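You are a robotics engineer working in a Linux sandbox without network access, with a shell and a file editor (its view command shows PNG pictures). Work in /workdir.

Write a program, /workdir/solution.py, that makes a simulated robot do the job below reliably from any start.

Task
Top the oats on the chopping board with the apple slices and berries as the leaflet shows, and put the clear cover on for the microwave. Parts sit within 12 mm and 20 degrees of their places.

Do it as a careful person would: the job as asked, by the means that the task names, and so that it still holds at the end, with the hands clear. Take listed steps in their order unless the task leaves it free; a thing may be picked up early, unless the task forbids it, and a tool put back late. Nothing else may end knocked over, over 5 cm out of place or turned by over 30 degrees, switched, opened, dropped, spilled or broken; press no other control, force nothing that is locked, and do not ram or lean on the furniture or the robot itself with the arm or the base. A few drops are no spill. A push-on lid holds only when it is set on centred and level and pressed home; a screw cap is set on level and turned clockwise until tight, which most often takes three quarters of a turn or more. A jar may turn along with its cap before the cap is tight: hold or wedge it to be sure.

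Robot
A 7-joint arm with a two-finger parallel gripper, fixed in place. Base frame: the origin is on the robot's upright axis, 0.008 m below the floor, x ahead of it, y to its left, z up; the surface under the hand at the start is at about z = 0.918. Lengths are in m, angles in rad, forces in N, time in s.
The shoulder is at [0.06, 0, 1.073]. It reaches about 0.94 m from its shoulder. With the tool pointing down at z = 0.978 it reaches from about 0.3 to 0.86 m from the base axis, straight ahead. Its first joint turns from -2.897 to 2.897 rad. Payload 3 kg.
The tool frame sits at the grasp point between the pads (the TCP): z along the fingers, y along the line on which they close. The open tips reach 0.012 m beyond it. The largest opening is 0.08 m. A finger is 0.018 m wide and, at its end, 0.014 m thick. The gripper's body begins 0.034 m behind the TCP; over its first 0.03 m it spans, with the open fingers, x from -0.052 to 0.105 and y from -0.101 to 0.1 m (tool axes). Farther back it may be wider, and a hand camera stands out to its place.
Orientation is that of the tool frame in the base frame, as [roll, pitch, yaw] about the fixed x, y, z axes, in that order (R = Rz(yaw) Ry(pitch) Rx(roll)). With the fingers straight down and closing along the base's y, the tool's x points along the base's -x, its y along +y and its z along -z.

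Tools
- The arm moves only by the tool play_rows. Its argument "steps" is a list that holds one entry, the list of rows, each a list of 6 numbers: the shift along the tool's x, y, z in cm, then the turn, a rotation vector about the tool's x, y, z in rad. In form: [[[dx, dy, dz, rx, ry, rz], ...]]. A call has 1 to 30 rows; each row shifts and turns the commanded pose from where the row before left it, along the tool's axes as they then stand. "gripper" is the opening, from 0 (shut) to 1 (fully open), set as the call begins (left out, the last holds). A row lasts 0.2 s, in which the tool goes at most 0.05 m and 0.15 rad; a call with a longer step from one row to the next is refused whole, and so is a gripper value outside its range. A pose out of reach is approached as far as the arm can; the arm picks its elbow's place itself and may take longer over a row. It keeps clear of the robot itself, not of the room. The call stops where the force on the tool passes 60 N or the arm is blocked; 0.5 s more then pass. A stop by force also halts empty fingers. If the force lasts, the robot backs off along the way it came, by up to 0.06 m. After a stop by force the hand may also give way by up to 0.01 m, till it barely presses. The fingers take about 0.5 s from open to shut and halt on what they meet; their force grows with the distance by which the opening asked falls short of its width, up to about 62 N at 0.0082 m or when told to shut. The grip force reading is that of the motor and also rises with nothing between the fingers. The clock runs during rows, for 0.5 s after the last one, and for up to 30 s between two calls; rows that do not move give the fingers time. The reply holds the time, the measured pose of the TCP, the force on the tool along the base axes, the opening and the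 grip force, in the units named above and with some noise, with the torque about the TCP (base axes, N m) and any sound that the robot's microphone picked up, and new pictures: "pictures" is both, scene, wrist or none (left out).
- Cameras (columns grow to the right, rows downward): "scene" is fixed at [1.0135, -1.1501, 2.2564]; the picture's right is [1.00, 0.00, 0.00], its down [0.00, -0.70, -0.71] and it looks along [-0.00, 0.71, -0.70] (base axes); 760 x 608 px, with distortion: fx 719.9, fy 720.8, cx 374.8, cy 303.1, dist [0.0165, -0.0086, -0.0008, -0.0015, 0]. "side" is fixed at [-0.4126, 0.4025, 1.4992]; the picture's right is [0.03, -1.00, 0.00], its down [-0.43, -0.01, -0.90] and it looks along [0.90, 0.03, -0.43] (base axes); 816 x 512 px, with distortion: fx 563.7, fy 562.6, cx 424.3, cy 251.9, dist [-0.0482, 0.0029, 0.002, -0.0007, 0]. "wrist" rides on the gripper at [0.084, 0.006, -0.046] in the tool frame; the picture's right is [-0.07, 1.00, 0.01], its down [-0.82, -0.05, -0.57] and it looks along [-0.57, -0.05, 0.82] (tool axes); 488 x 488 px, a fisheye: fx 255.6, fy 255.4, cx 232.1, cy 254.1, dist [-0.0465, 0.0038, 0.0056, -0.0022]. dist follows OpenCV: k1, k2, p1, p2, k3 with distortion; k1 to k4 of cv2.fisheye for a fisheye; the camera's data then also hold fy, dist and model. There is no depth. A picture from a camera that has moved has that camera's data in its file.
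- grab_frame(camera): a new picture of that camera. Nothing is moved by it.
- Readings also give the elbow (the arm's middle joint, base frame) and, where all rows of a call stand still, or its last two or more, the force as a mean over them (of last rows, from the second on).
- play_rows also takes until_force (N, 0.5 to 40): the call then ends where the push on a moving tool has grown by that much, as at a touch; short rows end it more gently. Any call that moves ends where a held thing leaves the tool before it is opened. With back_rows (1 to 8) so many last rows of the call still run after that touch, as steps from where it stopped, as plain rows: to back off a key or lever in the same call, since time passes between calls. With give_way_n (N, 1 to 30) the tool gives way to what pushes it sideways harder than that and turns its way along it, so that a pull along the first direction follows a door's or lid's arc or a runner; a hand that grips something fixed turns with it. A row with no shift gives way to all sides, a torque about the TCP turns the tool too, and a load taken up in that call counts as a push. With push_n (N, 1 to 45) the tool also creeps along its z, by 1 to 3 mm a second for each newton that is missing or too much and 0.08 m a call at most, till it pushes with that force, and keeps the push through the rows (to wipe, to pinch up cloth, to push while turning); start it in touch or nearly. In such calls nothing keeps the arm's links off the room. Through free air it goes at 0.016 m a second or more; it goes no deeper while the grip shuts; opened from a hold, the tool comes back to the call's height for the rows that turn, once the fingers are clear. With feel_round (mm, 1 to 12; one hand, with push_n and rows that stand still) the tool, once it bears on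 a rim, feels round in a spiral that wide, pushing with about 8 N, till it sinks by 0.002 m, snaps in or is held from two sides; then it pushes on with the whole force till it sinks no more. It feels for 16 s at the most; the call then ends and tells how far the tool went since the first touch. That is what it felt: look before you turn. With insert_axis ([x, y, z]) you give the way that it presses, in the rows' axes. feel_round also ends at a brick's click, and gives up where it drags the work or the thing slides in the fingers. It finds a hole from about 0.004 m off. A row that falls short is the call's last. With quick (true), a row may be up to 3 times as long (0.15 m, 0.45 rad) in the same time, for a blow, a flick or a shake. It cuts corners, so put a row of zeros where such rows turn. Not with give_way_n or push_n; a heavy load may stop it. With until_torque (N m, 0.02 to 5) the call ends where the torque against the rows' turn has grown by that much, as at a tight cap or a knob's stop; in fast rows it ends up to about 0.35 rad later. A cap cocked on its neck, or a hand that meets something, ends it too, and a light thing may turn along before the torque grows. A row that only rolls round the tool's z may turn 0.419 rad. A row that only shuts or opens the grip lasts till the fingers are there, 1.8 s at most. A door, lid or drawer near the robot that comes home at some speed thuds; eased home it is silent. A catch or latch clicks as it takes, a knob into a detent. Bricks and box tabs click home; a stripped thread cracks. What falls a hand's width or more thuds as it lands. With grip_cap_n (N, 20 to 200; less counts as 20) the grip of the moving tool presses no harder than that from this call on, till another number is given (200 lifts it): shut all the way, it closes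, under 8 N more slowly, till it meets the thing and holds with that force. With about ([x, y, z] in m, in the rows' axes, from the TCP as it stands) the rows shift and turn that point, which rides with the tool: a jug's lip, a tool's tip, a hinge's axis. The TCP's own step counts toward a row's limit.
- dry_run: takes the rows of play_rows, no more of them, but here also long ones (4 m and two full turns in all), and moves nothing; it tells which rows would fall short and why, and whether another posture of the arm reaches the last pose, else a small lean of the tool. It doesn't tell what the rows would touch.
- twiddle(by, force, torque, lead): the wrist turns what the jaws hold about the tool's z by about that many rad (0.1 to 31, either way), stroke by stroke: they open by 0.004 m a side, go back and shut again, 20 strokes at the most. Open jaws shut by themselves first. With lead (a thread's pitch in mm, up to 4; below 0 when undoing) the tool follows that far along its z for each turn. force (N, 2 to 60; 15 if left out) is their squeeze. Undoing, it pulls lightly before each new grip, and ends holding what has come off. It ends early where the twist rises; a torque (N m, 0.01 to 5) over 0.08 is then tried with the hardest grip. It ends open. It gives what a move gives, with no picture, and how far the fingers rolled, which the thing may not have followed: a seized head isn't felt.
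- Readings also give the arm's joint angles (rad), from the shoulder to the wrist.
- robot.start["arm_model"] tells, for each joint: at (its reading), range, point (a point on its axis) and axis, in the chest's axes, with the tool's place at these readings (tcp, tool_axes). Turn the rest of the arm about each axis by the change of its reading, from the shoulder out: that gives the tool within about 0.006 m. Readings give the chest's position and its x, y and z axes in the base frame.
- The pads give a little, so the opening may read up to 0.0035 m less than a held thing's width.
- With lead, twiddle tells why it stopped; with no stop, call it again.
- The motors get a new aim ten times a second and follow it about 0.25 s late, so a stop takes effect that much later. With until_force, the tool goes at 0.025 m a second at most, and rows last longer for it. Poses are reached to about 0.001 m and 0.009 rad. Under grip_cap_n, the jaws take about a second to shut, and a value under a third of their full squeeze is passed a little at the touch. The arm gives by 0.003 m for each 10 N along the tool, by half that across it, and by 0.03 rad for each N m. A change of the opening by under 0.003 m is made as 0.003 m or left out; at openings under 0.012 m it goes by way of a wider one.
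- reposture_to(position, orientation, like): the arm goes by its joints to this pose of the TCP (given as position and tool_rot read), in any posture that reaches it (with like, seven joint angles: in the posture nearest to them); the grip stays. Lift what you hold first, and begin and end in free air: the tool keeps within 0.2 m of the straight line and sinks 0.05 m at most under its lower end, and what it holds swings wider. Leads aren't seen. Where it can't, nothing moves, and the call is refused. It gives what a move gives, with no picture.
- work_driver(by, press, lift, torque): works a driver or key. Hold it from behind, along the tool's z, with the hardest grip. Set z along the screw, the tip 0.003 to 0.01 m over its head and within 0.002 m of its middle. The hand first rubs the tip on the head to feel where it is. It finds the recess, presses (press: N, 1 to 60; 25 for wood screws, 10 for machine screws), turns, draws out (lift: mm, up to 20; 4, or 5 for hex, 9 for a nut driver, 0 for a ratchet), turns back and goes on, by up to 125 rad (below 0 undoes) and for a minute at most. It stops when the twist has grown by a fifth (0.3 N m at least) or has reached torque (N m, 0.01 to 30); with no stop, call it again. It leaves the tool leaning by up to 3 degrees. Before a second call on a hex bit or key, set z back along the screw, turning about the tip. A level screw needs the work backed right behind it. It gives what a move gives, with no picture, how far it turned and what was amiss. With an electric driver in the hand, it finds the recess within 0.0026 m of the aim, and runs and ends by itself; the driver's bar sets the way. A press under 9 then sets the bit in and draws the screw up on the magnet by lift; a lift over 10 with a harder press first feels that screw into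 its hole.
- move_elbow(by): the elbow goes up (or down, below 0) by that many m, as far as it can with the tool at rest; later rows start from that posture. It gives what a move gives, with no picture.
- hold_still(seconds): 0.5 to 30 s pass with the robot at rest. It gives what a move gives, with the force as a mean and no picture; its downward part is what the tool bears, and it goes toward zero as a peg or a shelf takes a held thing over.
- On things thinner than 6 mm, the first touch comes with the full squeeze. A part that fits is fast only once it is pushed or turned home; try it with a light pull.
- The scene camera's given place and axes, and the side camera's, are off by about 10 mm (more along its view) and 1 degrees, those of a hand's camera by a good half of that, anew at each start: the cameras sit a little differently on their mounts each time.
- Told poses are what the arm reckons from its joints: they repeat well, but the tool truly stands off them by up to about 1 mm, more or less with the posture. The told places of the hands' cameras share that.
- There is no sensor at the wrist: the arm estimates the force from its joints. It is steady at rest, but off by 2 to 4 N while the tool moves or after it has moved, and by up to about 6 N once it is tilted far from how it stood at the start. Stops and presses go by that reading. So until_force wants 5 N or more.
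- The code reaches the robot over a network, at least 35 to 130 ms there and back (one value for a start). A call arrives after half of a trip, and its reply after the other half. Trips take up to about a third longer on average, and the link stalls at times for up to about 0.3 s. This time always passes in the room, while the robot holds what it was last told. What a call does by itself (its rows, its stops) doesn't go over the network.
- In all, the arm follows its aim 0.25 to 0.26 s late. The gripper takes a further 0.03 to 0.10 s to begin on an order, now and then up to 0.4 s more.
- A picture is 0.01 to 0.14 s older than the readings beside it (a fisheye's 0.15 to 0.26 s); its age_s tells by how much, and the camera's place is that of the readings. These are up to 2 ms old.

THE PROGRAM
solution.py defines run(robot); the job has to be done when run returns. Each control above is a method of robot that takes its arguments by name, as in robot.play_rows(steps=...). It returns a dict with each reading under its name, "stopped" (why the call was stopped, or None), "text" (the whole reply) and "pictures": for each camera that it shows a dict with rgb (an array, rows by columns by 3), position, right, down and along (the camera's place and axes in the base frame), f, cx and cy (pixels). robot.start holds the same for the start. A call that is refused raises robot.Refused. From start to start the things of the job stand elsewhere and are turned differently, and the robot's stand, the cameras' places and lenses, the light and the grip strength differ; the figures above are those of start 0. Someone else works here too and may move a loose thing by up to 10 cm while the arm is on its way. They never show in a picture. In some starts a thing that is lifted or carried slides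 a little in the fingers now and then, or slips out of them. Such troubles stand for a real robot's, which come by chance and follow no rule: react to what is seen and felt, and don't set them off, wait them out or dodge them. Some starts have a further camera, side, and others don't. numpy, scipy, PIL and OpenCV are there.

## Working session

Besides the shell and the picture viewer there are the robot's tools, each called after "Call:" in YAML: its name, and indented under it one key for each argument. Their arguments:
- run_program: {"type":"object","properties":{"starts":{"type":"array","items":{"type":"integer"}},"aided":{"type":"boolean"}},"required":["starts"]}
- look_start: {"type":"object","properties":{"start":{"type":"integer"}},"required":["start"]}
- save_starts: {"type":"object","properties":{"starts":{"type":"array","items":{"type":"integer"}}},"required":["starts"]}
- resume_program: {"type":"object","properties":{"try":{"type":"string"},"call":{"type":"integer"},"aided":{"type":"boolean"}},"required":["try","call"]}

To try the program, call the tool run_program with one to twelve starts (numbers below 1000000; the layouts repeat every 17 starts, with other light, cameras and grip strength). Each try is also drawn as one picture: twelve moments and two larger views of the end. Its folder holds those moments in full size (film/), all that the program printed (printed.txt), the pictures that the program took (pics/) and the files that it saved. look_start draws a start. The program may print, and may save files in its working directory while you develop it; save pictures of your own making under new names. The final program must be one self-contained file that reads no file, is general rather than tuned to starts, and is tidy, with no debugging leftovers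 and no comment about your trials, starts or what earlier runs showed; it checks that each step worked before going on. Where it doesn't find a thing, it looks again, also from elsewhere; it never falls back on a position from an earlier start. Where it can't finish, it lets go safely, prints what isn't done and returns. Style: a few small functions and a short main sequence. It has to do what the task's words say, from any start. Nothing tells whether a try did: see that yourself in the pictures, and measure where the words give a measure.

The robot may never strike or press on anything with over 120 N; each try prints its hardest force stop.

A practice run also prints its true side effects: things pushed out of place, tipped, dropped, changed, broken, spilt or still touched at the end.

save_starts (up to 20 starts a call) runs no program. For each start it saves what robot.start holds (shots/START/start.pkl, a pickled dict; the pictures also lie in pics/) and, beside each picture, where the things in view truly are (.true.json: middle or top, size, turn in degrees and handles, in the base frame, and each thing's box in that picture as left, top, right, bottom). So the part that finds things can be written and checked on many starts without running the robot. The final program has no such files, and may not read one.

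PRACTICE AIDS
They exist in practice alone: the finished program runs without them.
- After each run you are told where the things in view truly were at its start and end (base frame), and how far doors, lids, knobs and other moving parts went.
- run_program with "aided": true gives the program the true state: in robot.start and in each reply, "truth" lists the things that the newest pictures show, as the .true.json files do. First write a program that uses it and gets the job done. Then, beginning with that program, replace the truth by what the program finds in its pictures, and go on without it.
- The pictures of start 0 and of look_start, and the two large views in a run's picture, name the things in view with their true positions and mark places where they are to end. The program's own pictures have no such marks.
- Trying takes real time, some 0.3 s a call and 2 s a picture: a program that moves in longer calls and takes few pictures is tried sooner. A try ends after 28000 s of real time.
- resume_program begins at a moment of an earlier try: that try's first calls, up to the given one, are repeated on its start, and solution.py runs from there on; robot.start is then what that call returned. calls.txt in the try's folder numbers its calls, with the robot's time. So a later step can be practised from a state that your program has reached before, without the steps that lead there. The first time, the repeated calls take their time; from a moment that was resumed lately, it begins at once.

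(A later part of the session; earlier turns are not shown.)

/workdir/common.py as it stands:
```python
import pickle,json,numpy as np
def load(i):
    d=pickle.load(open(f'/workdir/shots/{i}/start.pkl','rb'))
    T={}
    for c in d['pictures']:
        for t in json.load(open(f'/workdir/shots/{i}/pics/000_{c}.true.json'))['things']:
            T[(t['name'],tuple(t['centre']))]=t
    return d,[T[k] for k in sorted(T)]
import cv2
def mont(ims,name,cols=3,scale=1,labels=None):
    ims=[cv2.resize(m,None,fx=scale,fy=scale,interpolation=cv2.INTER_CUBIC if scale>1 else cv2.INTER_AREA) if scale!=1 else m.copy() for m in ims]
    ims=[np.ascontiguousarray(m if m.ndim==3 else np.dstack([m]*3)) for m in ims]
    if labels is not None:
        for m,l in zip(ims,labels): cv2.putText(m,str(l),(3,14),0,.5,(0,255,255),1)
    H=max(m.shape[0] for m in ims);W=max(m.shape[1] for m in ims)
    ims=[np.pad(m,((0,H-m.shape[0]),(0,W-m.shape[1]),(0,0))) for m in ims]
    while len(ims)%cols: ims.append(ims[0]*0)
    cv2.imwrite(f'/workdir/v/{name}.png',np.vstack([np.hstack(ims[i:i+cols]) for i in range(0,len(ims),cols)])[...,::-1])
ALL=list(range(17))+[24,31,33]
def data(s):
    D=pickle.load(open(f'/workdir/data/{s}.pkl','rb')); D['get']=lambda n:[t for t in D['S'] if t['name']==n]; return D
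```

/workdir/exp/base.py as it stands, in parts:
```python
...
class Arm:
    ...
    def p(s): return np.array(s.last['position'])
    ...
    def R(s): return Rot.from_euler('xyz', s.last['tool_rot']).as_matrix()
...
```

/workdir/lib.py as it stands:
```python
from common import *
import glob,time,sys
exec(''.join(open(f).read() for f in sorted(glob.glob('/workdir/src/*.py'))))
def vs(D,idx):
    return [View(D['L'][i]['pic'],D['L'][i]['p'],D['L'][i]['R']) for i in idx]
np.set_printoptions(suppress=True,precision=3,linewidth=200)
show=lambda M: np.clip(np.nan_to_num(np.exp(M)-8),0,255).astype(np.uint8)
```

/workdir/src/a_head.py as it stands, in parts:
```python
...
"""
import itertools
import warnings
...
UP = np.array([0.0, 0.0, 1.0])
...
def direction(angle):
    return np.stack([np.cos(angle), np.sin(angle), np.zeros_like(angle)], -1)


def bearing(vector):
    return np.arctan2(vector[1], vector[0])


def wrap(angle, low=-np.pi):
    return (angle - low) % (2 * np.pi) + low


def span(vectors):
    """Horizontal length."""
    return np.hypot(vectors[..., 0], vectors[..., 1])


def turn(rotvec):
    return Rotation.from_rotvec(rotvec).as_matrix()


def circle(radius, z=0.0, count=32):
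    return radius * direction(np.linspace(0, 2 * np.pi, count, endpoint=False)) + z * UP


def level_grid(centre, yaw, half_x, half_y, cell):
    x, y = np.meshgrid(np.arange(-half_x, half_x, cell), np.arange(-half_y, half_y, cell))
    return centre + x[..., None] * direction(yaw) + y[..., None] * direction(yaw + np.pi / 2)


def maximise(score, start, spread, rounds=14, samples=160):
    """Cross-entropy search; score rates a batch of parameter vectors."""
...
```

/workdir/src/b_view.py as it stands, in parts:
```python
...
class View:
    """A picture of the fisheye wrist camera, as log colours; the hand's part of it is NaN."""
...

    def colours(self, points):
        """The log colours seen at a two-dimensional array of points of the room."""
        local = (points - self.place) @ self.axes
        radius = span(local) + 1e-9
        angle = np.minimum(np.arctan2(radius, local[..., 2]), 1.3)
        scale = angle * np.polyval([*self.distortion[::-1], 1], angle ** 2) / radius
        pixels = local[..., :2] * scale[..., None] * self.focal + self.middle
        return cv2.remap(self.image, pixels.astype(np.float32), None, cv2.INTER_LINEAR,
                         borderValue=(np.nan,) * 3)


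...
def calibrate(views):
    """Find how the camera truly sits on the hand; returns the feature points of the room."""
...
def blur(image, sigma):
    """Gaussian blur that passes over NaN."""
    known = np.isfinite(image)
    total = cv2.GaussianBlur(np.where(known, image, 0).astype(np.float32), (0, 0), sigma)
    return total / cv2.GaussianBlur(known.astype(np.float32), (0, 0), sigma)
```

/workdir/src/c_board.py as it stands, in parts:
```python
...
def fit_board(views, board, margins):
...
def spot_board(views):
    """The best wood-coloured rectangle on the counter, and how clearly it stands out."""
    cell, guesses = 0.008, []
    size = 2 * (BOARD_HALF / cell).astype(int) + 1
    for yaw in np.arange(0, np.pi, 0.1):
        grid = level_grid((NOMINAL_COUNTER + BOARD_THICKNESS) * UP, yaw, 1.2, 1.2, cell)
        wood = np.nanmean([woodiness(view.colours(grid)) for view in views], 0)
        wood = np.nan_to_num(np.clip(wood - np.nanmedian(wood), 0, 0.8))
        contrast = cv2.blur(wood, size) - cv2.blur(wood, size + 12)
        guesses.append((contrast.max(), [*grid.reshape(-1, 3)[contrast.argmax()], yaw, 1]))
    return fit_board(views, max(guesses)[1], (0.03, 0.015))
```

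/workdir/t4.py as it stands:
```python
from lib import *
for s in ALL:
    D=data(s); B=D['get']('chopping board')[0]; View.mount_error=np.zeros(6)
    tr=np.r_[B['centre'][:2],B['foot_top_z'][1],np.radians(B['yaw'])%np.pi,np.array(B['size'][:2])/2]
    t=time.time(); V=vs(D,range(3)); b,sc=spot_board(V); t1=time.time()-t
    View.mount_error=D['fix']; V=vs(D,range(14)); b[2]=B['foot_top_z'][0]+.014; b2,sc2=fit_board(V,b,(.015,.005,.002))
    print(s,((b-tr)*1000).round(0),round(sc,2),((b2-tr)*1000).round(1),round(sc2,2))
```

```bash
cd /workdir && sed -i 's/yaw, 1\]))/yaw, *BOARD_HALF]))/' src/c_board.py && python3 t4.py
```

```text
0 [  1.  -9.  -1.   9.  -6. -11.] 0.68 [ 0.  -1.1 -1.   1.7 -0.5  0.5] 0.56
1 [-11. -10.  -1. -29. -14. -10.] 0.83 [ 0.  -0.1 -1.  -5.9  0.3  0.9] 0.61
2 [-13.  -7.   1.  -8.  -3.   4.] 0.64 [-0.1 -2.4  1.  -5.4 -1.1  1.5] 0.46
3 [-20.  -6.   1.  -7.  -4.  -3.] 0.67 [-0.5  0.3  1.  -3.  -0.5  0.8] 0.51
4 [-5. -3.  0. 10.  2.  9.] 0.71 [ 0.2 -0.7 -0.   1.4  0.2  1.3] 0.56
5 [ 1. -3.  0. 36.  2.  3.] 0.65 [ 0.1 -1.5  0.   7.7  0.   1.2] 0.55
6 [  6.  -9.   1. -19.  -6.  -5.] 0.71 [-0.  -1.   1.  -2.8 -0.8  1.2] 0.55
7 [-3.  1.  0. -3. -8. -4.] 0.56 [ 0.7 -1.5  0.   0.6 -0.1  1. ] 0.47
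8 [ -1. -13.  -1. -16. -11.  -7.] 0.74 [-1.1 -0.6 -1.  -9.6  0.2  1. ] 0.57
9 [5. 0. 0. 8. 1. 2.] 0.6 [ 0.3 -0.6  0.  -8.2 -0.4  1.3] 0.56
10 [ -5. -12.   1. -28.   3.   3.] 0.83 [-0.2 -1.5  1.  -6.3 -0.9  1.5] 0.62
11 [-5. -8.  0. 22.  5.  2.] 0.66 [0.9 0.2 0.  7.2 0.1 1. ] 0.54
12 [-19. -16.   0.  16.  -3.  -2.] 0.67 [ 0.2 -0.7 -0.   6.1 -0.   1.3] 0.54
13 [ -5. -18.   1.  23.  -3.  -2.] 0.75 [-0.3 -2.1  1.   1.3 -0.7  0.7] 0.57
14 [-12. -11.   1.   6. -11.   2.] 0.78 [-0.3 -1.4  1.   6.1 -0.3  0.8] 0.65
15 [-3. -7.  0. 13. -2. -3.] 0.78 [ 0.5 -0.6  0.   4.4 -0.6  1.3] 0.59
16 [-6. 10.  0. 30. -4. -3.] 0.73 [ 0.6 -0.6  0.  -0.8 -0.2  1.5] 0.57
24 [ -2.  -8.   0.   1. -13.  -3.] 0.68 [ 0.4 -1.7  0.   3.  -0.3  1.1] 0.55
31 [  4. -16.   1.  -4. -11.  -3.] 0.59 [-0.3 -0.3  1.   7.6  0.1  0.8] 0.51
33 [ -3.  -0.   0.  22. -10.  -4.] 0.56 [-0.2  0.2  0.   2.1  0.4  1. ] 0.43
```

```bash
cd /workdir && rm -f v/*.png && cat > t5.py <<'E'
from lib import *
A={};ims=[]
for s in ALL:
    D=data(s); View.mount_error=D['fix']; z0=D['get']('chopping board')[0]['foot_top_z'][0]
    for i in range(14,len(D['L']),3):
        n,c=D['L'][i]['tag']; c=np.array(c)
        if 'berry' not in n: continue
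        V=vs(D,range(i,i+3))
        for k,v in enumerate(V):
            d=v.place-c; R=Rotation.align_vectors([d],[UP])[0].as_matrix()
            a=v.colours((c+circle(.0075)@R.T)[None])[0]; b=v.colours((c+circle(.014)@R.T)[None])[0]
            A.setdefault((n,c[2]<z0+.017),[]).append((a,b))
            if c[2]<z0+.017 and k<2: ims.append((255*(show(v.colours(level_grid(c,0,.028,.028,.0005)))/255)**.6).astype(np.uint8))
for k,v in A.items():
    v=np.array(v); d=(v[:,0]-v[:,1]).reshape(-1,3); d=d[np.isfinite(d[:,0])]; w=np.linalg.solve(np.cov(d.T),d.mean(0))
    print(k,len(v),'in',np.nanmean(v[:,0],(0,1)),'diff',d.mean(0),'w',w,'snr',np.sqrt(w@d.mean(0)))
mont(ims,'a',12)
E
python3 t5.py
```

```text
('blackberry', np.False_) 105 in [3.888 3.781 3.787] diff [-0.944 -0.81  -0.447] w [-22.303  -1.042  16.041] snr 3.8391749835566857
('raspberry', np.False_) 48 in [4.914 3.837 3.95 ] diff [ 0.038 -0.779 -0.307] w [ 16.46  -22.488   5.534] snr 4.055786270733146
('blackberry', np.True_) 75 in [3.824 3.724 3.782] diff [-0.423 -0.394 -0.201] w [-10.615 -13.683  22.067] snr 2.333600942858718
('raspberry', np.True_) 12 in [4.748 3.575 3.961] diff [ 0.574 -0.456  0.069] w [ 25.014 -37.904  15.663] snr 5.71956610675488
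```

View /workdir/v/a.png

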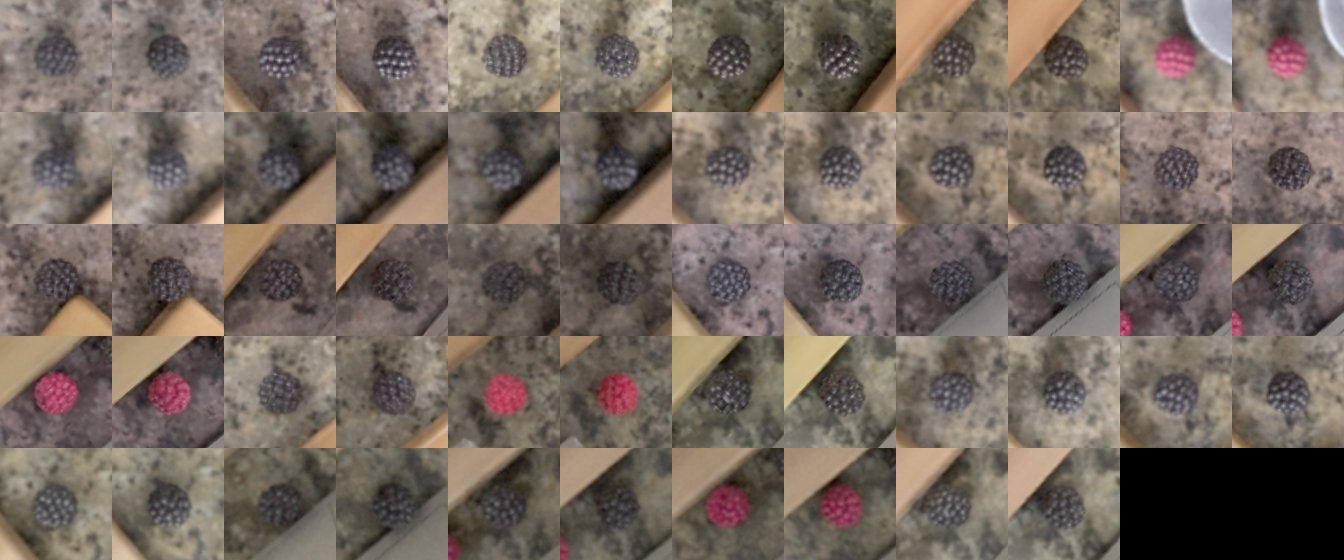

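```bash
cd /workdir && cat > src/d_things.py <<'E'
# ---------------------------------------------------------------- things

BOWL_RADIUS, BOWL_HEIGHT = 0.074, 0.067
OATS_RADIUS, OATS_DEPTH = 0.0655, 0.014
COVER_RADIUS, COVER_HEIGHT = 0.081, 0.066


@dataclass
class Kind:
    """How a thing looks: outlines, each with the colour weights by which its inside stands out."""
    name: str
    outlines: list
    height: float  # of the thing's own origin over what it stands on
    radius: float
    ball: bool = False


def polygon(corners, z, count=40):
    corners = np.array([*corners, corners[0]]) / 1000
    way = np.r_[0, np.cumsum(span(np.diff(corners, axis=0)))]
    stops = (np.arange(count) + 0.5) * way[-1] / count
    return np.c_[np.interp(stops, way, corners[:, 0]), np.interp(stops, way, corners[:, 1]), [z] * count]


FLESH = np.array([-2.0, 6.0, -1.0])
SKIN_ARC = [(22.8 * np.cos(a), 13.5 * np.sin(a) - 4.5) for a in np.linspace(0, np.pi, 15)]
SLICE = Kind("apple slice", [(polygon(SKIN_ARC + [(-20.5, -9), (-6, -9), (0, -7), (6, -9), (20.5, -9)], 0.008), FLESH)], 0.008, 0.023)
ON_SKIN = Kind("apple slice", [(polygon([(21, 8), (-21, 8), (-21, -8), (21, -8)], 0.009), FLESH)], 0.009, 0.023)
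RASPBERRY = Kind("raspberry", [(circle(0.0102), np.array([1.6, -2.3, 0.7]))], 0.0105, 0.0105, True)
BLACKBERRY = Kind("blackberry", [(circle(0.0107), np.array([-3.2, -3.2, 5.2]))], 0.011, 0.011, True)
COVER = Kind("cover", [(circle(0.014), np.array([-2.0, 3.0, -1.0]))], COVER_HEIGHT, COVER_RADIUS)
BOWL = Kind("bowl", [(circle(OATS_RADIUS, -OATS_DEPTH, 48), np.array([4.0, -2.0, 1.0])),
                     (circle(BOWL_RADIUS, 0, 48), np.array([-8.0, 8.0, 0.0]))], BOWL_HEIGHT, BOWL_RADIUS)


@dataclass(eq=False)
class Thing:
    kind: Kind
    place: np.ndarray  # a fruit's middle, the middle of the bowl's rim, the top of the cover's knob
    yaw: float = 0.0
    lean: np.ndarray = field(default_factory=lambda: np.zeros(2))
    quality: float = 0.0

    @property
    def axes(self):
        return turn([*self.lean, 0]) @ turn(self.yaw * UP)


def outline_contrast(views, kind, poses, margin):
    """How well the pictures show this kind's outlines at rows of (x, y, z, lean x, lean y, yaw)."""
    axes = turn(poses[:, 3:] * [1, 1, 0]) @ turn(poses[:, 3:] * UP)
    total = 0
    for outline, weights in kind.outlines:
        outward = np.cross(np.roll(outline, -1, 0) - np.roll(outline, 1, 0), UP)
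        outward *= margin / span(outward)[:, None]
        steps = []
        for view in views:
            if kind.ball:
                axes = Rotation.align_vectors(view.place - poses[0, :3], UP)[0].as_matrix()
            inner, outer = (view.colours(poses[:, None, :3] + points @ np.swapaxes(axes, -1, -2))
                            for points in (outline - outward, outline + outward))
            steps.append(np.tanh((inner - outer) @ weights))
        steps = np.nan_to_num(np.nanmean(steps, 0))
        total += steps.mean(1) - 0.5 * steps.std(1)
    return total / len(kind.outlines)


def fit(views, thing, margins=(0.004, 0.002, 0.001), free=True):
    """Fit a thing to the pictures; unless free, its height and lean stay as they are."""
    kind = thing.kind
    size = span(kind.outlines[0][0]).max()
    leans = 0 if kind.ball else free / size
    spread = np.array([1, 1, free, leans, leans, (kind.name == SLICE.name) / size * 2])
    pose = np.r_[thing.place, thing.lean, thing.yaw]
    for margin in margins:
        pose, _ = maximise(lambda poses: outline_contrast(views, kind, poses, margin), pose, spread * margin, 8, 100)
    return Thing(kind, pose[:3], pose[5], pose[3:5], outline_contrast(views, kind, pose[None], 0.0025)[0])


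E
cat >> lib.py <<'E'
KIND={'apple slice':SLICE,'raspberry':RASPBERRY,'blackberry':BLACKBERRY,'oat bowl':BOWL,'microwave cover':COVER}
def true_thing(t):
    k=KIND[t['name']]; p=np.array(t['centre']); tl=t.get('tilt',0) or 0
    if k is SLICE and tl>60: k=ON_SKIN
    if k in (BOWL,COVER): p[2]+=k.height/2
    return Thing(k,p,np.radians(t['yaw'])),tl
E
sed -i 's/^@dataclass$/@dataclass(eq=False)/' src/d_things.py
cat > t5.py <<'E'
from lib import *
E={}
for s in ALL:
    D=data(s); View.mount_error=D['fix']
    for i in range(14,len(D['L']),3):
        n,c=D['L'][i]['tag']
        if len(sys.argv)>1 and sys.argv[1] not in n: continue
        t=min(D['get'](n),key=lambda t:np.linalg.norm(np.subtract(t['centre'],c)))
        T,tl=true_thing(t); V=vs(D,range(i,i+3))
        g=replace(T,place=T.place+RNG.normal(0,.002,3),yaw=T.yaw+RNG.normal(0,.15)); f=fit(V,g)
        e=np.r_[(f.place-T.place)*1000,np.degrees(wrap(f.yaw-T.yaw))*('slice' in n),(np.degrees(np.hypot(*f.lean))-tl%90)*(not T.kind.ball),f.quality]
        if 'slice' in n:
            e=np.r_[e,f.quality-fit(V,replace(g,kind=SLICE,yaw=g.yaw+np.pi)).quality,f.quality-fit(V,replace(g,kind=ON_SKIN if T.kind is SLICE else SLICE)).quality]
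        E.setdefault(n,[]).append(e)
        if (abs(e[:5])>[2.5,2.5,3,5,7]).any() or (e[6:]<.03).any(): print(s,n,tl,e.round(2))
for n,e in E.items():
    e=np.array(e); print(n,'mean',e.mean(0).round(2),'std',e.std(0).round(2),'min',e.min(0)[5:])
E
time python3 t5.py
```

```text
1 oat bowl 0 [-0.11  0.74  3.27 -0.    0.41  0.67]
3 oat bowl 0 [-1.09 -0.21  3.25  0.    1.71  0.67]
4 blackberry 90 [ 0.16 -0.28 -4.24  0.    0.    0.78]
4 oat bowl 0 [ 1.02 -1.59  3.05  0.    1.79  0.69]
6 oat bowl 0 [-0.64 -1.15  3.09 -0.    0.66  0.7 ]
8 oat bowl 0 [-0.78  0.13  3.79 -0.    0.64  0.65]
10 oat bowl 0 [ 0.23  0.23  3.7  -0.    0.56  0.69]
11 oat bowl 0 [-1.22  0.82  4.56  0.    1.25  0.62]
12 oat bowl 0 [0.34 0.25 3.98 0.   0.97 0.69]
13 oat bowl 14 [-5.88 -5.17  3.24 -0.   -0.48  0.38]
14 oat bowl 0 [ 0.64 -0.03  4.02 -0.    0.44  0.71]
14 blackberry 0 [-2.15 -6.3   7.24  0.    0.    0.16]
15 oat bowl 0 [0.25 0.3  3.05 0.   0.27 0.66]
16 oat bowl 11 [-4.69 -2.66  3.93  0.   -0.04  0.38]
31 oat bowl 0 [0.49 0.55 3.94 0.   0.71 0.69]
33 oat bowl 16 [ -6.32  -3.42   6.89  -0.   -13.04   0.18]
33 blackberry 0 [-2.92  0.2   5.43 -0.    0.    0.58]
blackberry mean [0.19 0.37 0.69 0.   0.   0.87] std [0.68 1.09 1.46 0.   0.   0.17] min [0.159]
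raspberry mean [0.22 0.25 0.02 0.   0.   0.9 ] std [0.39 0.52 0.73 0.   0.   0.05] min [0.733]
apple slice mean [ 0.08  0.3  -0.11 -0.01  2.39  0.96  0.45  0.31] std [0.52 0.56 0.87 0.4  1.74 0.03 0.1  0.08] min [0.863 0.147 0.125]
oat bowl mean [-0.85 -0.41  3.47  0.   -0.01  0.62] std [2.11 1.6  1.   0.   3.04 0.14] min [0.177]
microwave cover mean [-0.07  0.09 -0.27  0.    2.08  0.89] std [0.43 0.53 0.95 0.   0.94 0.03] min [0.823]
real	0m29.568s
user	0m53.141s
sys	0m1.977s
```

```bash
cd /workdir && rm -f v/*.png && cat > t6.py <<'E'
from lib import *
ims=[];P={}
rs=np.arange(.058,.082,.001)
for s in ALL:
    D=data(s); View.mount_error=D['fix']
    for i in range(14,len(D['L']),3):
        n,c=D['L'][i]['tag']
        if n!='oat bowl': continue
        T,tl=true_thing(D['get'](n)[0]); V=vs(D,range(i,i+3))
        if s in (1,11,13,33,14,9): ims.append(V[0].rgb[40:380,60:420])
        if tl: continue
        for v in V:
            a=bearing(T.place-v.place)
            for key,z,a0 in (('rimfar',0,a),('rimnear',0,a+np.pi),('oatsfar',-.014,a)):
                G=T.place+z*UP+rs[:,None,None]*direction(a0+np.linspace(-1,1,30))[None]
                P.setdefault(key,[]).append(np.nanmean(v.colours(G),1))
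M=np.hstack([np.nanmean(P[k],0)@np.array([[1/3,1/3,1/3],[-1,1,0],[0,1,-1]]).T for k in P]); print(list(P)); print(np.c_[rs*1000,M].round(2))
mont(ims,'a',3)
E
python3 t6.py
```

```text
['rimfar', 'rimnear', 'oatsfar']
[[58.    4.41 -0.1   0.26  4.91 -0.11  0.21  4.95 -0.11  0.21]
 [59.    4.28 -0.1   0.28  4.87 -0.11  0.21  4.92 -0.11  0.21]
 [60.    4.23 -0.09  0.29  4.82 -0.11  0.21  4.88 -0.11  0.21]
 [61.    4.24 -0.08  0.29  4.76 -0.11  0.21  4.84 -0.11  0.21]
 [62.    4.27 -0.08  0.28  4.72 -0.12  0.21  4.8  -0.11  0.22]
 [63.    4.31 -0.08  0.28  4.67 -0.12  0.21  4.76 -0.12  0.22]
 [64.    4.35 -0.07  0.28  4.63 -0.12  0.21  4.72 -0.12  0.22]
 [65.    4.38 -0.07  0.27  4.6  -0.12  0.22  4.7  -0.12  0.21]
 [66.    4.4  -0.07  0.27  4.55 -0.11  0.23  4.67 -0.12  0.21]
 [67.    4.42 -0.07  0.27  4.5  -0.11  0.25  4.61 -0.11  0.22]
 [68.    4.44 -0.06  0.26  4.48 -0.1   0.26  4.45 -0.11  0.25]
 [69.    4.45 -0.05  0.26  4.46 -0.08  0.26  4.27 -0.1   0.28]
 [70.    4.44 -0.05  0.27  4.45 -0.06  0.26  4.21 -0.09  0.29]
 [71.    4.47 -0.05  0.27  4.51 -0.04  0.26  4.22 -0.08  0.29]
 [72.    4.52 -0.06  0.27  4.57 -0.03  0.24  4.25 -0.08  0.29]
 [73.    4.59 -0.09  0.26  4.57 -0.04  0.24  4.29 -0.08  0.28]
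 [74.    4.66 -0.13  0.26  4.48 -0.09  0.27  4.33 -0.08  0.28]
 [75.    4.67 -0.16  0.26  4.52 -0.16  0.3   4.36 -0.07  0.28]
 [76.    4.66 -0.19  0.27  4.56 -0.23  0.32  4.39 -0.07  0.27]
 [77.    4.65 -0.2   0.27  4.56 -0.26  0.33  4.41 -0.07  0.27]
 [78.    4.65 -0.21  0.27  4.57 -0.26  0.33  4.42 -0.07  0.27]
 [79.    4.66 -0.21  0.27  4.57 -0.26  0.33  4.44 -0.06  0.26]
 [80.    4.66 -0.21  0.27  4.58 -0.26  0.33  4.45 -0.06  0.26]
 [81.    4.66 -0.2   0.27  4.59 -0.26  0.33  4.46 -0.05  0.26]]
```

View /workdir/v/a.png

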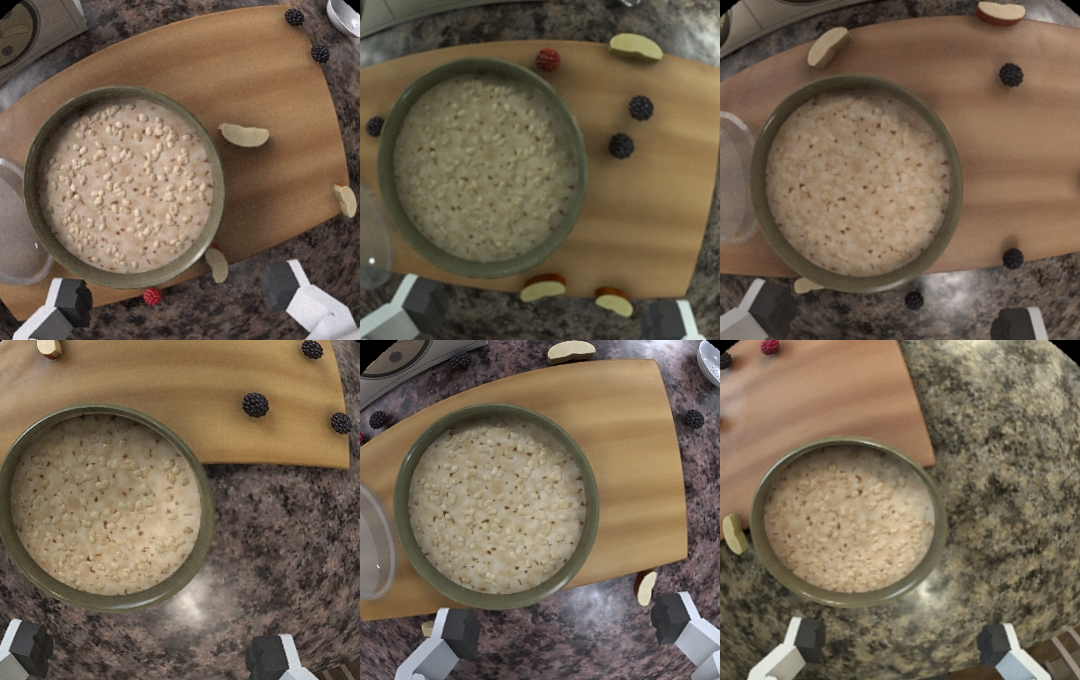

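```bash
cd /workdir && python3 - <<'E'
s=open('src/d_things.py').read()
s=s.replace("0.074, 0.067","0.0745, 0.067").replace("0.0655, 0.014","0.068, 0.014").replace("np.array([4.0, -2.0, 1.0])","np.array([4.0, -4.0, 3.5])").replace("np.array([-8.0, 8.0, 0.0])","None")
s=s.replace("steps.append(np.tanh((inner - outer) @ weights))","""step = inner - outer
            steps.append(np.tanh(np.linalg.norm(step @ ANY_COLOUR, axis=-1) if weights is None else step @ weights))""")
s=s.replace("FLESH = ","ANY_COLOUR = 8 * np.eye(3) - 2.1\nFLESH = ")
open('src/d_things.py','w').write(s)
s=open('t5.py').read().replace("        e=np.r_[(f","        if tl and T.kind is BOWL: T.place=np.array(t['centre'])+f.axes[:,2]*.0335\n        e=np.r_[(f").replace("[2.5,2.5,3,5,7]","[1.3,1.3,2,5,2]")
open('t5.py','w').write(s)
E
python3 t5.py bowl
cat > src/e_room.py <<'E'
# ---------------------------------------------------------------- room

def commonest(values, width):
    values = np.sort(values)
    counts = np.searchsorted(values, values + width) - np.searchsorted(values, values - width)
    return np.median(values[abs(values - values[counts.argmax()]) < width])


def find_leaflet(points, counter, board):
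    """The leaning sheet: the way its reader faces, its foot along that way, its slope and its ends."""
    points = points[(points[:, 2] > counter + 0.03) & (points[:, 2] < counter + 0.3)
                    & (span(points - board[:3]) < 0.6)] - counter * UP
    best = (0,)
    for ahead, slope in itertools.product(np.arange(-np.pi, np.pi, 0.02), np.arange(0.3, 0.8, 0.03)):
        feet = points @ (direction(ahead) - slope * UP)
        foot = commonest(feet, 0.004)
        sideways = points[abs(feet - foot) < 0.004] @ direction(ahead + np.pi / 2)
        if len(sideways) > best[0]:
            best = len(sideways), ahead, foot, slope, np.percentile(sideways, [1, 99])
    return best


def sweep_heights(views, grid):
    """For each cell of a level grid, how far above it the pictures agree best; NaN if nowhere."""
    rises, agreement = np.arange(0, 0.09, 0.004), []
    for rise in rises:
        grey = np.array([view.colours(grid + rise * UP).mean(-1) for view in views])
        detail = [g - blur(g, 1.6) for g in grey]
        detail = np.array([d / np.sqrt(blur(d * d, 2) + 1e-4) for d in detail])
        count = np.isfinite(detail).sum(0)
        pairs = np.nansum(detail, 0) ** 2 - np.nansum(detail ** 2, 0)
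        agreement.append(blur(pairs / (count * (count - 1) + 4), 2))
    return np.array(agreement)


E
cat > t7.py <<'E'
from lib import *
ims=[]
for s in ALL:
    D=data(s); View.mount_error=D['fix'];B=D['get']('chopping board')[0]; P=D['P']
    b=np.r_[B['centre'][:2],B['foot_top_z'][1],np.radians(B['yaw']),np.array(B['size'][:2])/2]
    z0=commonest(P[:,2],.002); t=time.time(); n,ah,foot,sl,ends=find_leaflet(P,z0,b); L=[t for t in D['S'] if 'leaflet' in t['name']][0]
    a=np.radians(L['yaw']+90); c=np.array(L['centre']); m=c@direction(ah+np.pi/2)
    print(s,round((z0-B['foot_top_z'][0])*1000,1),n,round(np.degrees(ah-a),1),round(foot-c@direction(ah),3),round(sl,2),ends-m,L['size'][0]/2,round(time.time()-t,1))
    if s in (7,10,16,6):
        t=time.time();V=vs(D,range(14)); G=level_grid(np.r_[b[:2],z0],b[3],.56,.36,.002); C=sweep_heights(V,G);print(time.time()-t)
        k=np.argmax(C,0); H=cv2.applyColorMap((k*11).astype(np.uint8),cv2.COLORMAP_JET)[...,::-1].copy(); H[C.max(0)<.25]=0
        ims+=[m[::-1] for m in (show(np.nanmedian([v.colours(G+.02*UP) for v in V],0)),H,(np.clip(C[0],0,1)*255).astype(np.uint8))]
mont(ims,'a',3,.8)
E
rm v/*.png; python3 t7.py
```

```text
1 oat bowl 0 [-0.16 -1.41 -0.54 -0.    2.15  0.83]
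3 oat bowl 0 [ 0.14 -2.   -0.11 -0.    1.18  0.81]
4 oat bowl 0 [-0.64 -1.97 -1.07 -0.    1.76  0.85]
6 oat bowl 0 [-0.09 -1.82 -0.98 -0.    0.65  0.82]
12 oat bowl 0 [-0.18  1.84  0.35 -0.    0.97  0.85]
13 oat bowl 14 [ -2.6   -3.   -12.67  -0.    -7.93   0.53]
16 oat bowl 11 [-0.14  0.4   1.32  0.    2.91  0.64]
24 oat bowl 0 [-1.58  0.12 -0.42  0.    1.34  0.84]
33 oat bowl 16 [-11.14   0.71  -0.1   -0.   -10.81   0.39]
oat bowl mean [-0.96 -0.52 -0.77  0.    0.09  0.79] std [2.43 1.18 2.8  0.   3.24 0.12] min [0.393]
0 0.0 455 0.3 -0.101 0.6 [-0.178  0.143] 0.2065 0.3
1 0.7 429 0.3 -0.096 0.54 [-0.174  0.159] 0.208 0.3
2 -0.2 431 0.7 -0.105 0.57 [-0.194  0.164] 0.2215 0.3
3 0.8 541 1.0 -0.102 0.57 [-0.178  0.171] 0.215 0.3
4 -0.5 546 0.7 -0.104 0.57 [-0.189  0.197] 0.2195 0.3
5 -0.3 682 0.2 -0.094 0.57 [-0.177  0.177] 0.201 0.3
6 -0.4 476 -0.1 -0.095 0.57 [-0.172  0.139] 0.199 0.3
5.842962741851807
7 0.2 542 0.2 -0.094 0.57 [-0.173  0.156] 0.198 0.3
6.01305079460144
8 0.3 398 -0.8 -0.103 0.57 [-0.183  0.199] 0.2175 0.3
9 -0.6 526 0.0 -0.107 0.6 [-0.185  0.174] 0.2195 0.3
10 -0.2 462 0.2 -0.096 0.54 [-0.179  0.189] 0.21 0.3
5.982698917388916
11 -0.3 418 -0.3 -0.099 0.57 [-0.18   0.162] 0.207 0.3
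12 -0.1 422 0.2 -0.1 0.57 [-0.181  0.169] 0.2105 0.3
13 0.8 488 -0.1 -0.104 0.57 [-0.19   0.167] 0.2195 0.3
14 0.6 420 0.3 -0.102 0.57 [-0.182  0.178] 0.2175 0.3
15 -0.9 326 -0.2 -0.099 0.57 [-0.18   0.183] 0.209 0.3
16 0.3 395 0.3 -0.101 0.57 [-0.183  0.192] 0.2125 0.3
5.91005277633667
24 -0.0 445 -1.0 -0.093 0.57 [-0.166  0.149] 0.198 0.3
31 0.8 512 0.3 -0.105 0.6 [-0.183  0.167] 0.2175 0.3
33 0.7 505 0.3 -0.101 0.57 [-0.181  0.195] 0.2125 0.3
```

View /workdir/v/a.png

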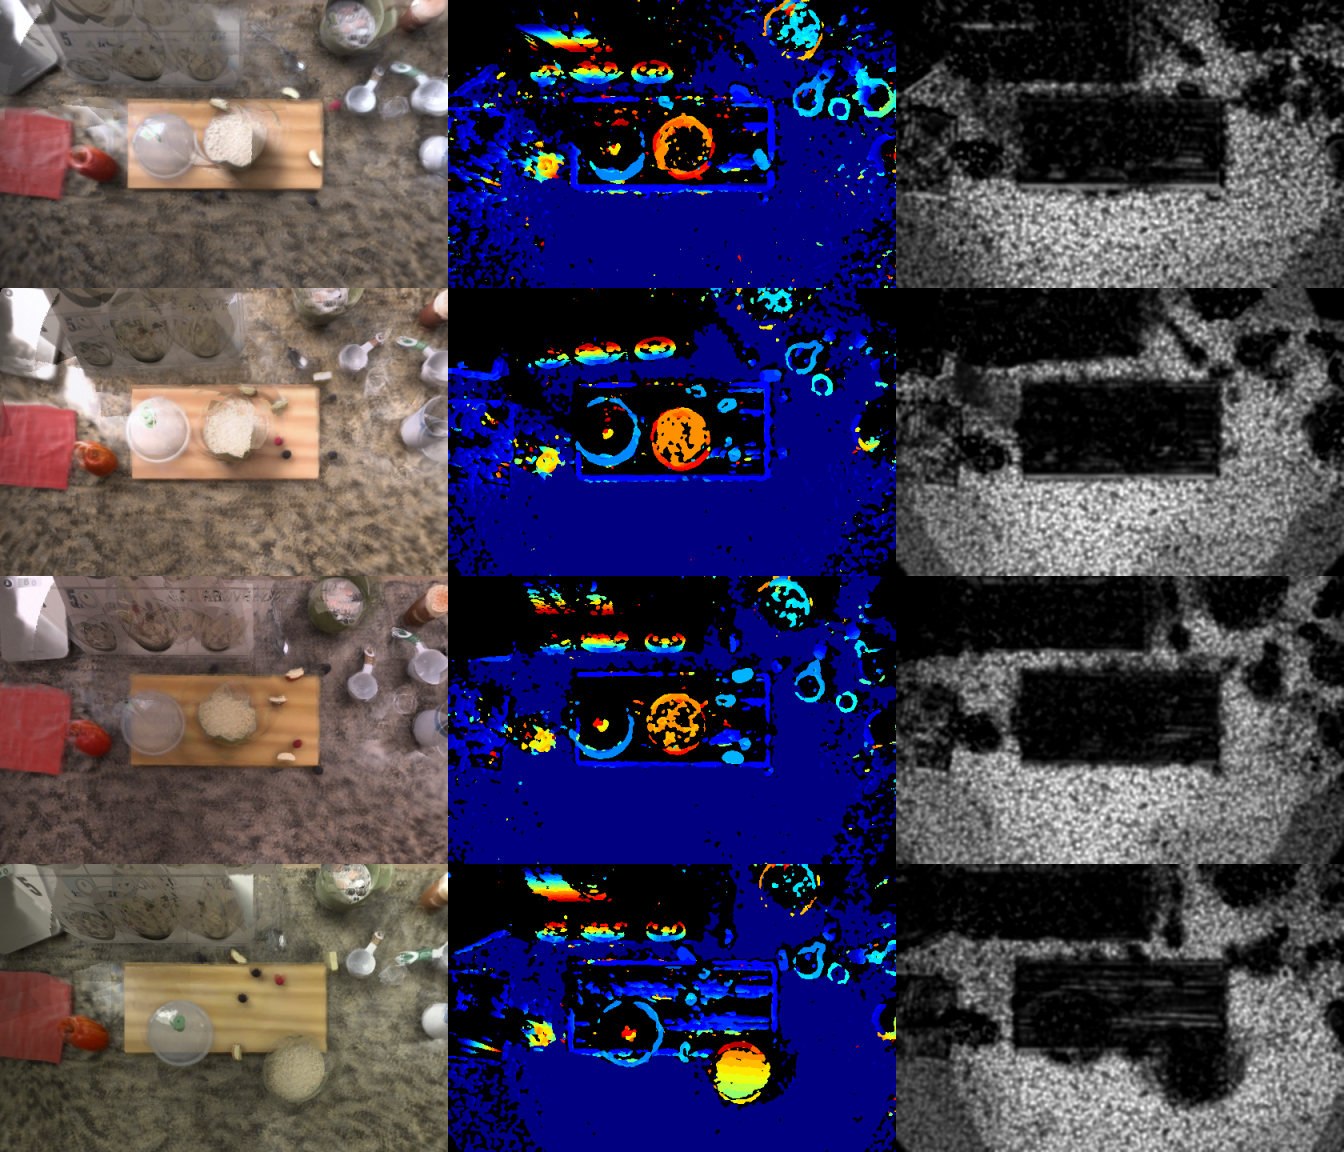

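```bash
cd /workdir && python3 - <<'E'
s=open('src/d_things.py').read()
i=s.index("def outline_contrast"); j=s.index("def fit(")
s=s[:i]+'''def facing(sight):
    """Axes whose z lie along these unit vectors."""
    x = np.cross([0.0, 1.0, 0.0], sight)
    x /= np.linalg.norm(x, axis=1, keepdims=True)
    return np.stack([x, np.cross(sight, x), sight], -1)


def outline_contrast(views, kind, poses, margin, stride=1):
    """How well the pictures show this kind's outlines at rows of (x, y, z, lean x, lean y, yaw)."""
    own_axes = turn(poses[:, 3:] * [1, 1, 0]) @ turn(poses[:, 3:] * UP)
    total = 0
    for outline, colour in kind.outlines:
        outward = np.cross(np.roll(outline, -1, 0) - np.roll(outline, 1, 0), UP)
        outward *= margin / span(outward)[:, None]
        pairs = np.r_[(outline - outward)[::stride], (outline + outward)[::stride]]
        steps, weights = np.zeros((2, len(poses), len(pairs) // 2))
        for view in views:
            sight = view.place - poses[:, :3]
            sight /= np.linalg.norm(sight, axis=1, keepdims=True)
            steep = sight[:, 2] > 0.6
            if steep.any():
                axes = facing(sight[steep]) if kind.ball else own_axes[steep]
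                seen = view.colours(poses[steep, None, :3] + pairs @ axes.swapaxes(1, 2))
                step = np.subtract(*np.split(seen, 2, axis=1))
                step = np.linalg.norm(step @ ANY_COLOUR, axis=-1) if colour is None else step @ colour
                weight = np.isfinite(step) * (sight[steep, 2:] - 0.6)
                steps[steep] += weight * np.tanh(np.nan_to_num(step))
                weights[steep] += weight
        steps /= weights + 0.003
        total += steps.mean(1) - 0.5 * steps.std(1)
    return total / len(kind.outlines)


'''+s[j:]
open('src/d_things.py','w').write(s)
E
cat > src/e_room.py <<'E'
# ---------------------------------------------------------------- counter

def commonest(values, width):
    values = np.sort(values)
    counts = np.searchsorted(values, values + width) - np.searchsorted(values, values - width)
    return np.median(values[abs(values - values[counts.argmax()]) < width])


def find_leaflet(points):
    """Among points over the counter: the way its reader faces, the middle of its foot, its slope."""
    most = 0
    for ahead, slope in itertools.product(np.arange(-np.pi, np.pi, 0.02), np.arange(0.3, 0.8, 0.03)):
        feet = points @ (direction(ahead) - slope * UP)
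        foot, left = commonest(feet, 0.004), direction(ahead + np.pi / 2)
        on_sheet = points[abs(feet - foot) < 0.004]
        if len(on_sheet) > most:
            most, middle = len(on_sheet), np.percentile(on_sheet @ left, [1, 99]).mean()
            found = ahead, foot * direction(ahead) + middle * left, slope
    return found


def agreement(views, grid):
    """How well the pictures agree that the surface lies at these points."""
    grey = [view.colours(grid).mean(-1) for view in views]
    detail = [g - blur(g, 1.6) for g in grey]
    detail = np.array([d / np.sqrt(blur(d * d, 2) + 1e-4) for d in detail])
    count = np.isfinite(detail).sum(0)
    pairs = np.nansum(detail, 0) ** 2 - np.nansum(detail ** 2, 0)
    return blur(pairs / (count * (count - 1) + 4), 2)


class Counter:
    """What stands still: the counter's top, the board, the leaflet and other kitchen things."""

    HALF, CELL = np.array([0.56, 0.36]), 0.002

    def __init__(self, views, board):
        points = calibrate(views)
        self.z = commonest(points[:, 2], 0.002)
        board, _ = fit_board(views, np.r_[board[:2], self.z + BOARD_THICKNESS, board[3:]], (0.015, 0.005, 0.002))
        self.board, self.board_yaw, self.board_half = board[:3], board[3], board[4:]
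        points = points - self.z * UP
        raised = points[(abs(points[:, 2] - 0.16) < 0.13) & (span(points - self.board) < 0.6)]
        self.ahead, self.leaflet_foot, self.leaflet_slope = find_leaflet(raised)
        self.cells = self.grid(*self.HALF, self.CELL) - BOARD_THICKNESS * UP
        self.clutter = self.bare = np.zeros(self.cells.shape[:2])

    def grid(self, half_x, half_y, cell):
        return level_grid(self.board, self.board_yaw, half_x, half_y, cell)

    def from_board(self, points):
        return ((points - self.board) @ turn(self.board_yaw * UP))[..., :2]

    def inset(self, points):
        """How far inside the board's edge these points are."""
        return (self.board_half - abs(self.from_board(points))).min(-1)

    def support(self, points):
        return self.z + BOARD_THICKNESS * (self.inset(points) > 0)

    def leaflet_height(self, points):
        local = (points - self.leaflet_foot) @ turn(self.ahead * UP)
        within = (abs(local[..., 1]) < 0.25) & (local[..., 0] < 0.25)
        return within * np.clip(local[..., 0] / self.leaflet_slope, 0, 0.29)

    def read(self, chart, points):
        index = np.rint((self.from_board(points) + self.HALF) / self.CELL).astype(int)
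        return chart[index[..., 1].clip(0, chart.shape[0] - 1), index[..., 0].clip(0, chart.shape[1] - 1)]

    def chart(self, views, movable):
        """Map where the counter is bare, and the heights of the strange things round the board."""
        rises = np.arange(0, 0.09, 0.004)
        scores = np.array([agreement(views, self.cells + rise * UP) for rise in rises])
        self.bare = blur(scores[0], 1.5)
        strange = (scores.max(0) > 0.25) & (self.bare < 0.25) & (self.inset(self.cells) < -0.03)
        for thing in movable:
            strange &= span(self.cells - thing.place) > thing.kind.radius + 0.015
        heights = ndimage.grey_opening(rises[scores.argmax(0)] * strange, 3)
        self.clutter = ndimage.grey_dilation(ndimage.grey_closing(heights, 7), 5)

    def candidates(self, views, kind, taken=(), count=8):
        """The likeliest things of this kind on the board and round it, best first."""
        cell = {BOWL: 0.012, SLICE: 0.006}.get(kind, 0.005)
        spots = self.grid(*self.board_half + (0.12 if kind is BOWL else 0.2), cell).reshape(-1, 3)
        spots[:, 2] = self.support(spots) + kind.height
        free = (self.leaflet_height(spots) < 0.02) & (self.read(self.bare, spots) < 0.4)
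        for thing in taken:
            free &= span(spots - thing.place) > thing.kind.radius
        spots = spots[free]
        yaws = np.arange(0, np.pi, np.pi / 6) if kind.name == SLICE.name else [0]
        poses = np.concatenate([np.c_[spots, np.tile([0, 0, yaw], (len(spots), 1))] for yaw in yaws])
        scores = np.concatenate([outline_contrast(views, kind, part, 0.8 * cell, 3)
                                 for part in np.array_split(poses, len(poses) // 4000 + 1)])
        found = []
        for _ in range(count):
            pose = poses[scores.argmax()]
            scores[span(poses - pose) < max(kind.radius, 0.016)] = -9
            found.append(fit(views, Thing(kind, pose[:3], pose[5]), (cell / 2,), free=False))
        return sorted(found, key=lambda thing: -thing.quality)


E
python3 - <<'E'
s=open('/workdir/src/b_view.py').read()
s=s.replace('''    def colours(self, points):
        """The log colours seen at a two-dimensional array of points of the room."""
''','''    def pixels(self, points):
''').replace('''        pixels = local[..., :2] * scale[..., None] * self.focal + self.middle
        return cv2.remap(self.image, pixels.astype(np.float32), None, cv2.INTER_LINEAR,
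                         borderValue=(np.nan,) * 3)
''','''        return (local[..., :2] * scale[..., None] * self.focal + self.middle).astype(np.float32)

    def colours(self, points):
        """The log colours seen at a two-dimensional array of points of the room."""
        return cv2.remap(self.image, self.pixels(points), None, cv2.INTER_LINEAR, borderValue=(np.nan,) * 3)

    def without(self, points):
        """This view, less the part that a body with these corners hides."""
        view = copy.copy(self)
        hull = cv2.convexHull(self.pixels(points).astype(np.int32))
        view.image = cv2.fillConvexPoly(self.image.copy(), hull, (np.nan,) * 3)
        return view
''')
open('/workdir/src/b_view.py','w').write(s)
E
sed -i 's/^import itertools/import copy\nimport itertools/' src/a_head.py
cat > t7.py <<'E'
from lib import *
from multiprocessing import Pool
cv2.setNumThreads(1)
def one(s):
    D=data(s); View.mount_error=np.zeros(6); V=vs(D,range(14)); t=time.time()
    C=Counter(V,spot_board(V[:3])[0]); out=[]
    def rep(c,n):
        T=[true_thing(t)[0] for t in D['get'](n)]
        d=[min(span(x.place-t.place) for t in T) for x in c]
        out.append(' '.join(('*' if e<.012 else '')+'%d'%(x.quality*100) for i,(x,e) in enumerate(zip(c,d)) if i<len(T)+2 or e<.012)+(' MISS' if sum(e<.012 for e in d)<len(T) else ''))
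    b=C.candidates(V,BOWL,count=3); rep(b,'oat bowl'); k=C.candidates(V,COVER,count=3); rep(k,'microwave cover')
    C.chart(V,[b[0],k[0]]); W=[v.without(b[0].place+np.r_[circle(BOWL_RADIUS),circle(.06,-.04),circle(.04,-.067)]) for v in V]
    for n in ('apple slice','raspberry','blackberry'): rep(C.candidates(W,KIND[n],[b[0],k[0]]),n)
    out.append('bare %.2f'%max(C.read(C.bare,np.array(t['centre'])) for t in D['S'] if t['name'] in KIND))
    return f'{s}: '+' | '.join(out)+' t%d'%(time.time()-t)
with Pool(2) as p:
    for r in p.imap(one,ALL): print(r)
E
OMP_NUM_THREADS=1 OPENBLAS_NUM_THREADS=1 python3 t7.py
```

```text
0: *60 19 16 | *62 31 15 | *97 *64 *63 40 37 | *80 26 26 | *87 *87 *82 68 36 | bare 0.23 t14
1: *69 20 17 | *53 21 13 | *80 *64 *53 49 42 | *80 29 23 | *94 *87 *74 58 38 | bare 0.11 t14
2: *72 21 16 | *61 26 11 | *92 *92 *89 47 44 | *92 36 31 | *93 *91 *89 69 43 | bare 0.16 t13
3: *57 20 20 | *52 21 15 | *90 *80 *56 52 48 | *72 25 23 | *93 *92 *83 56 38 | bare 0.16 t14
4: *71 22 19 | *41 20 17 | *86 *85 *56 47 44 | *80 28 26 | *91 *91 *67 51 48 | bare 0.08 t14
5: *69 13 10 | *67 16 8 | *97 *97 *67 45 39 | *84 22 20 | *94 *87 *81 68 35 | bare 0.10 t14
6: *64 20 19 | *57 20 14 | *85 *73 *72 42 41 | *83 23 19 | *75 *70 *60 43 42 | bare 0.21 t14
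7: *74 23 20 | *52 16 10 | *81 *79 *75 45 40 | *82 27 21 | *93 *88 *82 51 37 | bare 0.26 t15
8: *74 22 13 | *57 22 12 | *96 *70 *51 41 39 | *75 33 29 | *94 *92 *89 51 35 | bare 0.09 t14
9: *58 18 15 | *60 29 8 | *90 *68 *64 52 45 | *70 23 23 | *94 *93 *91 43 37 | bare 0.06 t14
10: *74 27 20 | *60 15 14 | *97 *90 *55 44 33 | *80 27 21 | *88 *82 *54 42 41 | bare 0.24 t15
11: *64 19 17 | *67 25 6 | *97 *96 *59 38 36 | *76 29 23 | *94 *92 *70 38 35 | bare 0.15 t14
12: *68 22 18 | *64 23 13 | *97 *94 *71 45 44 | *90 31 25 | *97 *97 *96 80 61 | bare 0.08 t14
13: *43 22 15 | *58 19 12 | *97 *91 *47 46 38 | *81 28 27 | *97 *96 *95 47 38 | bare 0.06 t14
14: *78 18 17 | *61 39 12 | *96 *87 *66 43 40 | *86 38 35 | *76 *57 50 *44 43 | bare 0.20 t14
15: *72 20 17 | *58 29 9 | *94 *56 *51 45 38 | *93 34 27 | *96 *93 *82 44 36 | bare 0.19 t14
16: *51 19 13 | *63 29 18 | *96 *86 *68 47 43 | *86 26 22 | *92 *90 *67 42 39 | bare 0.10 t15
24: *76 20 14 | *59 22 11 | *84 *81 *62 46 42 | *76 31 29 | *95 *88 *84 50 36 | bare 0.26 t15
31: *75 19 16 | *54 32 14 | *98 *89 *67 34 34 | *88 28 27 | *84 *76 *63 38 33 | bare 0.23 t15
33: *40 16 10 | *63 32 21 | *91 *89 *60 40 37 | *82 31 30 | *91 *85 70 *61 35 | bare 0.15 t15
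```

```bash
cd /workdir
cat > exp/e7.py <<'E'

def run(robot):
    a = Arm(robot)
    for rows in ([[0,0,10,0,0,0]], [[0,0,10,0,0,0],[-70,0,0,0,0,0],[70,0,0,0,0,0]], [[0,0,0,0,0,1.5],[0,0,0,0,0,1.5],[0,0,0,0,0,1.5]]):
        t=time.time(); r = robot.dry_run(steps=[rows]); print({k:v for k,v in r.items() if k!='pictures'}, time.time()-t)
    for w in (.04,.0318,.0283,.0248,.0213,.0243,.0208,.0238,.0203,.0233,.0198,.0228,.0193,.024):
        r=robot.play_rows(steps=[[[0]*6]],gripper=w/.08,grip_cap_n=20); print(w,r['grip_width'],r['grasp_force'],r['time'])
    print(r['text'])
E
cat exp/base.py exp/e7.py > solution.py
python3 -c "
from lib import *
for s in ALL[:17]:
    D=data(s); b=np.array(D['get']('oat bowl')[0]['centre']); c=np.array(D['get']('microwave cover')[0]['centre'])
    F=[t for t in D['S'] if 'berry' in t['name'] or 'slice' in t['name']]
    print(s,[(t['name'][:5],int(1000*span(t['centre']-b))) for t in F if span(t['centre']-b)<.12],int(1000*min(span(t['centre']-c) for t in F)),int(1000*span(b-c)),end='; ')
"
```

```text
0 [('black', 118)] 185 269; 1 [('apple', 110)] 195 169; 2 [] 180 199; 3 [('black', 96)] 141 237; 4 [] 147 190; 5 [('black', 110)] 122 203; 6 [('apple', 115)] 144 175; 7 [('raspb', 114)] 244 187; 8 [('black', 106)] 208 177; 9 [('black', 109), ('raspb', 99)] 148 219; 10 [] 210 188; 11 [] 162 181; 12 [('apple', 115)] 156 172; 13 [] 184 216; 14 [] 126 207; 15 [] 197 208; 16 [] 145 291; 
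```

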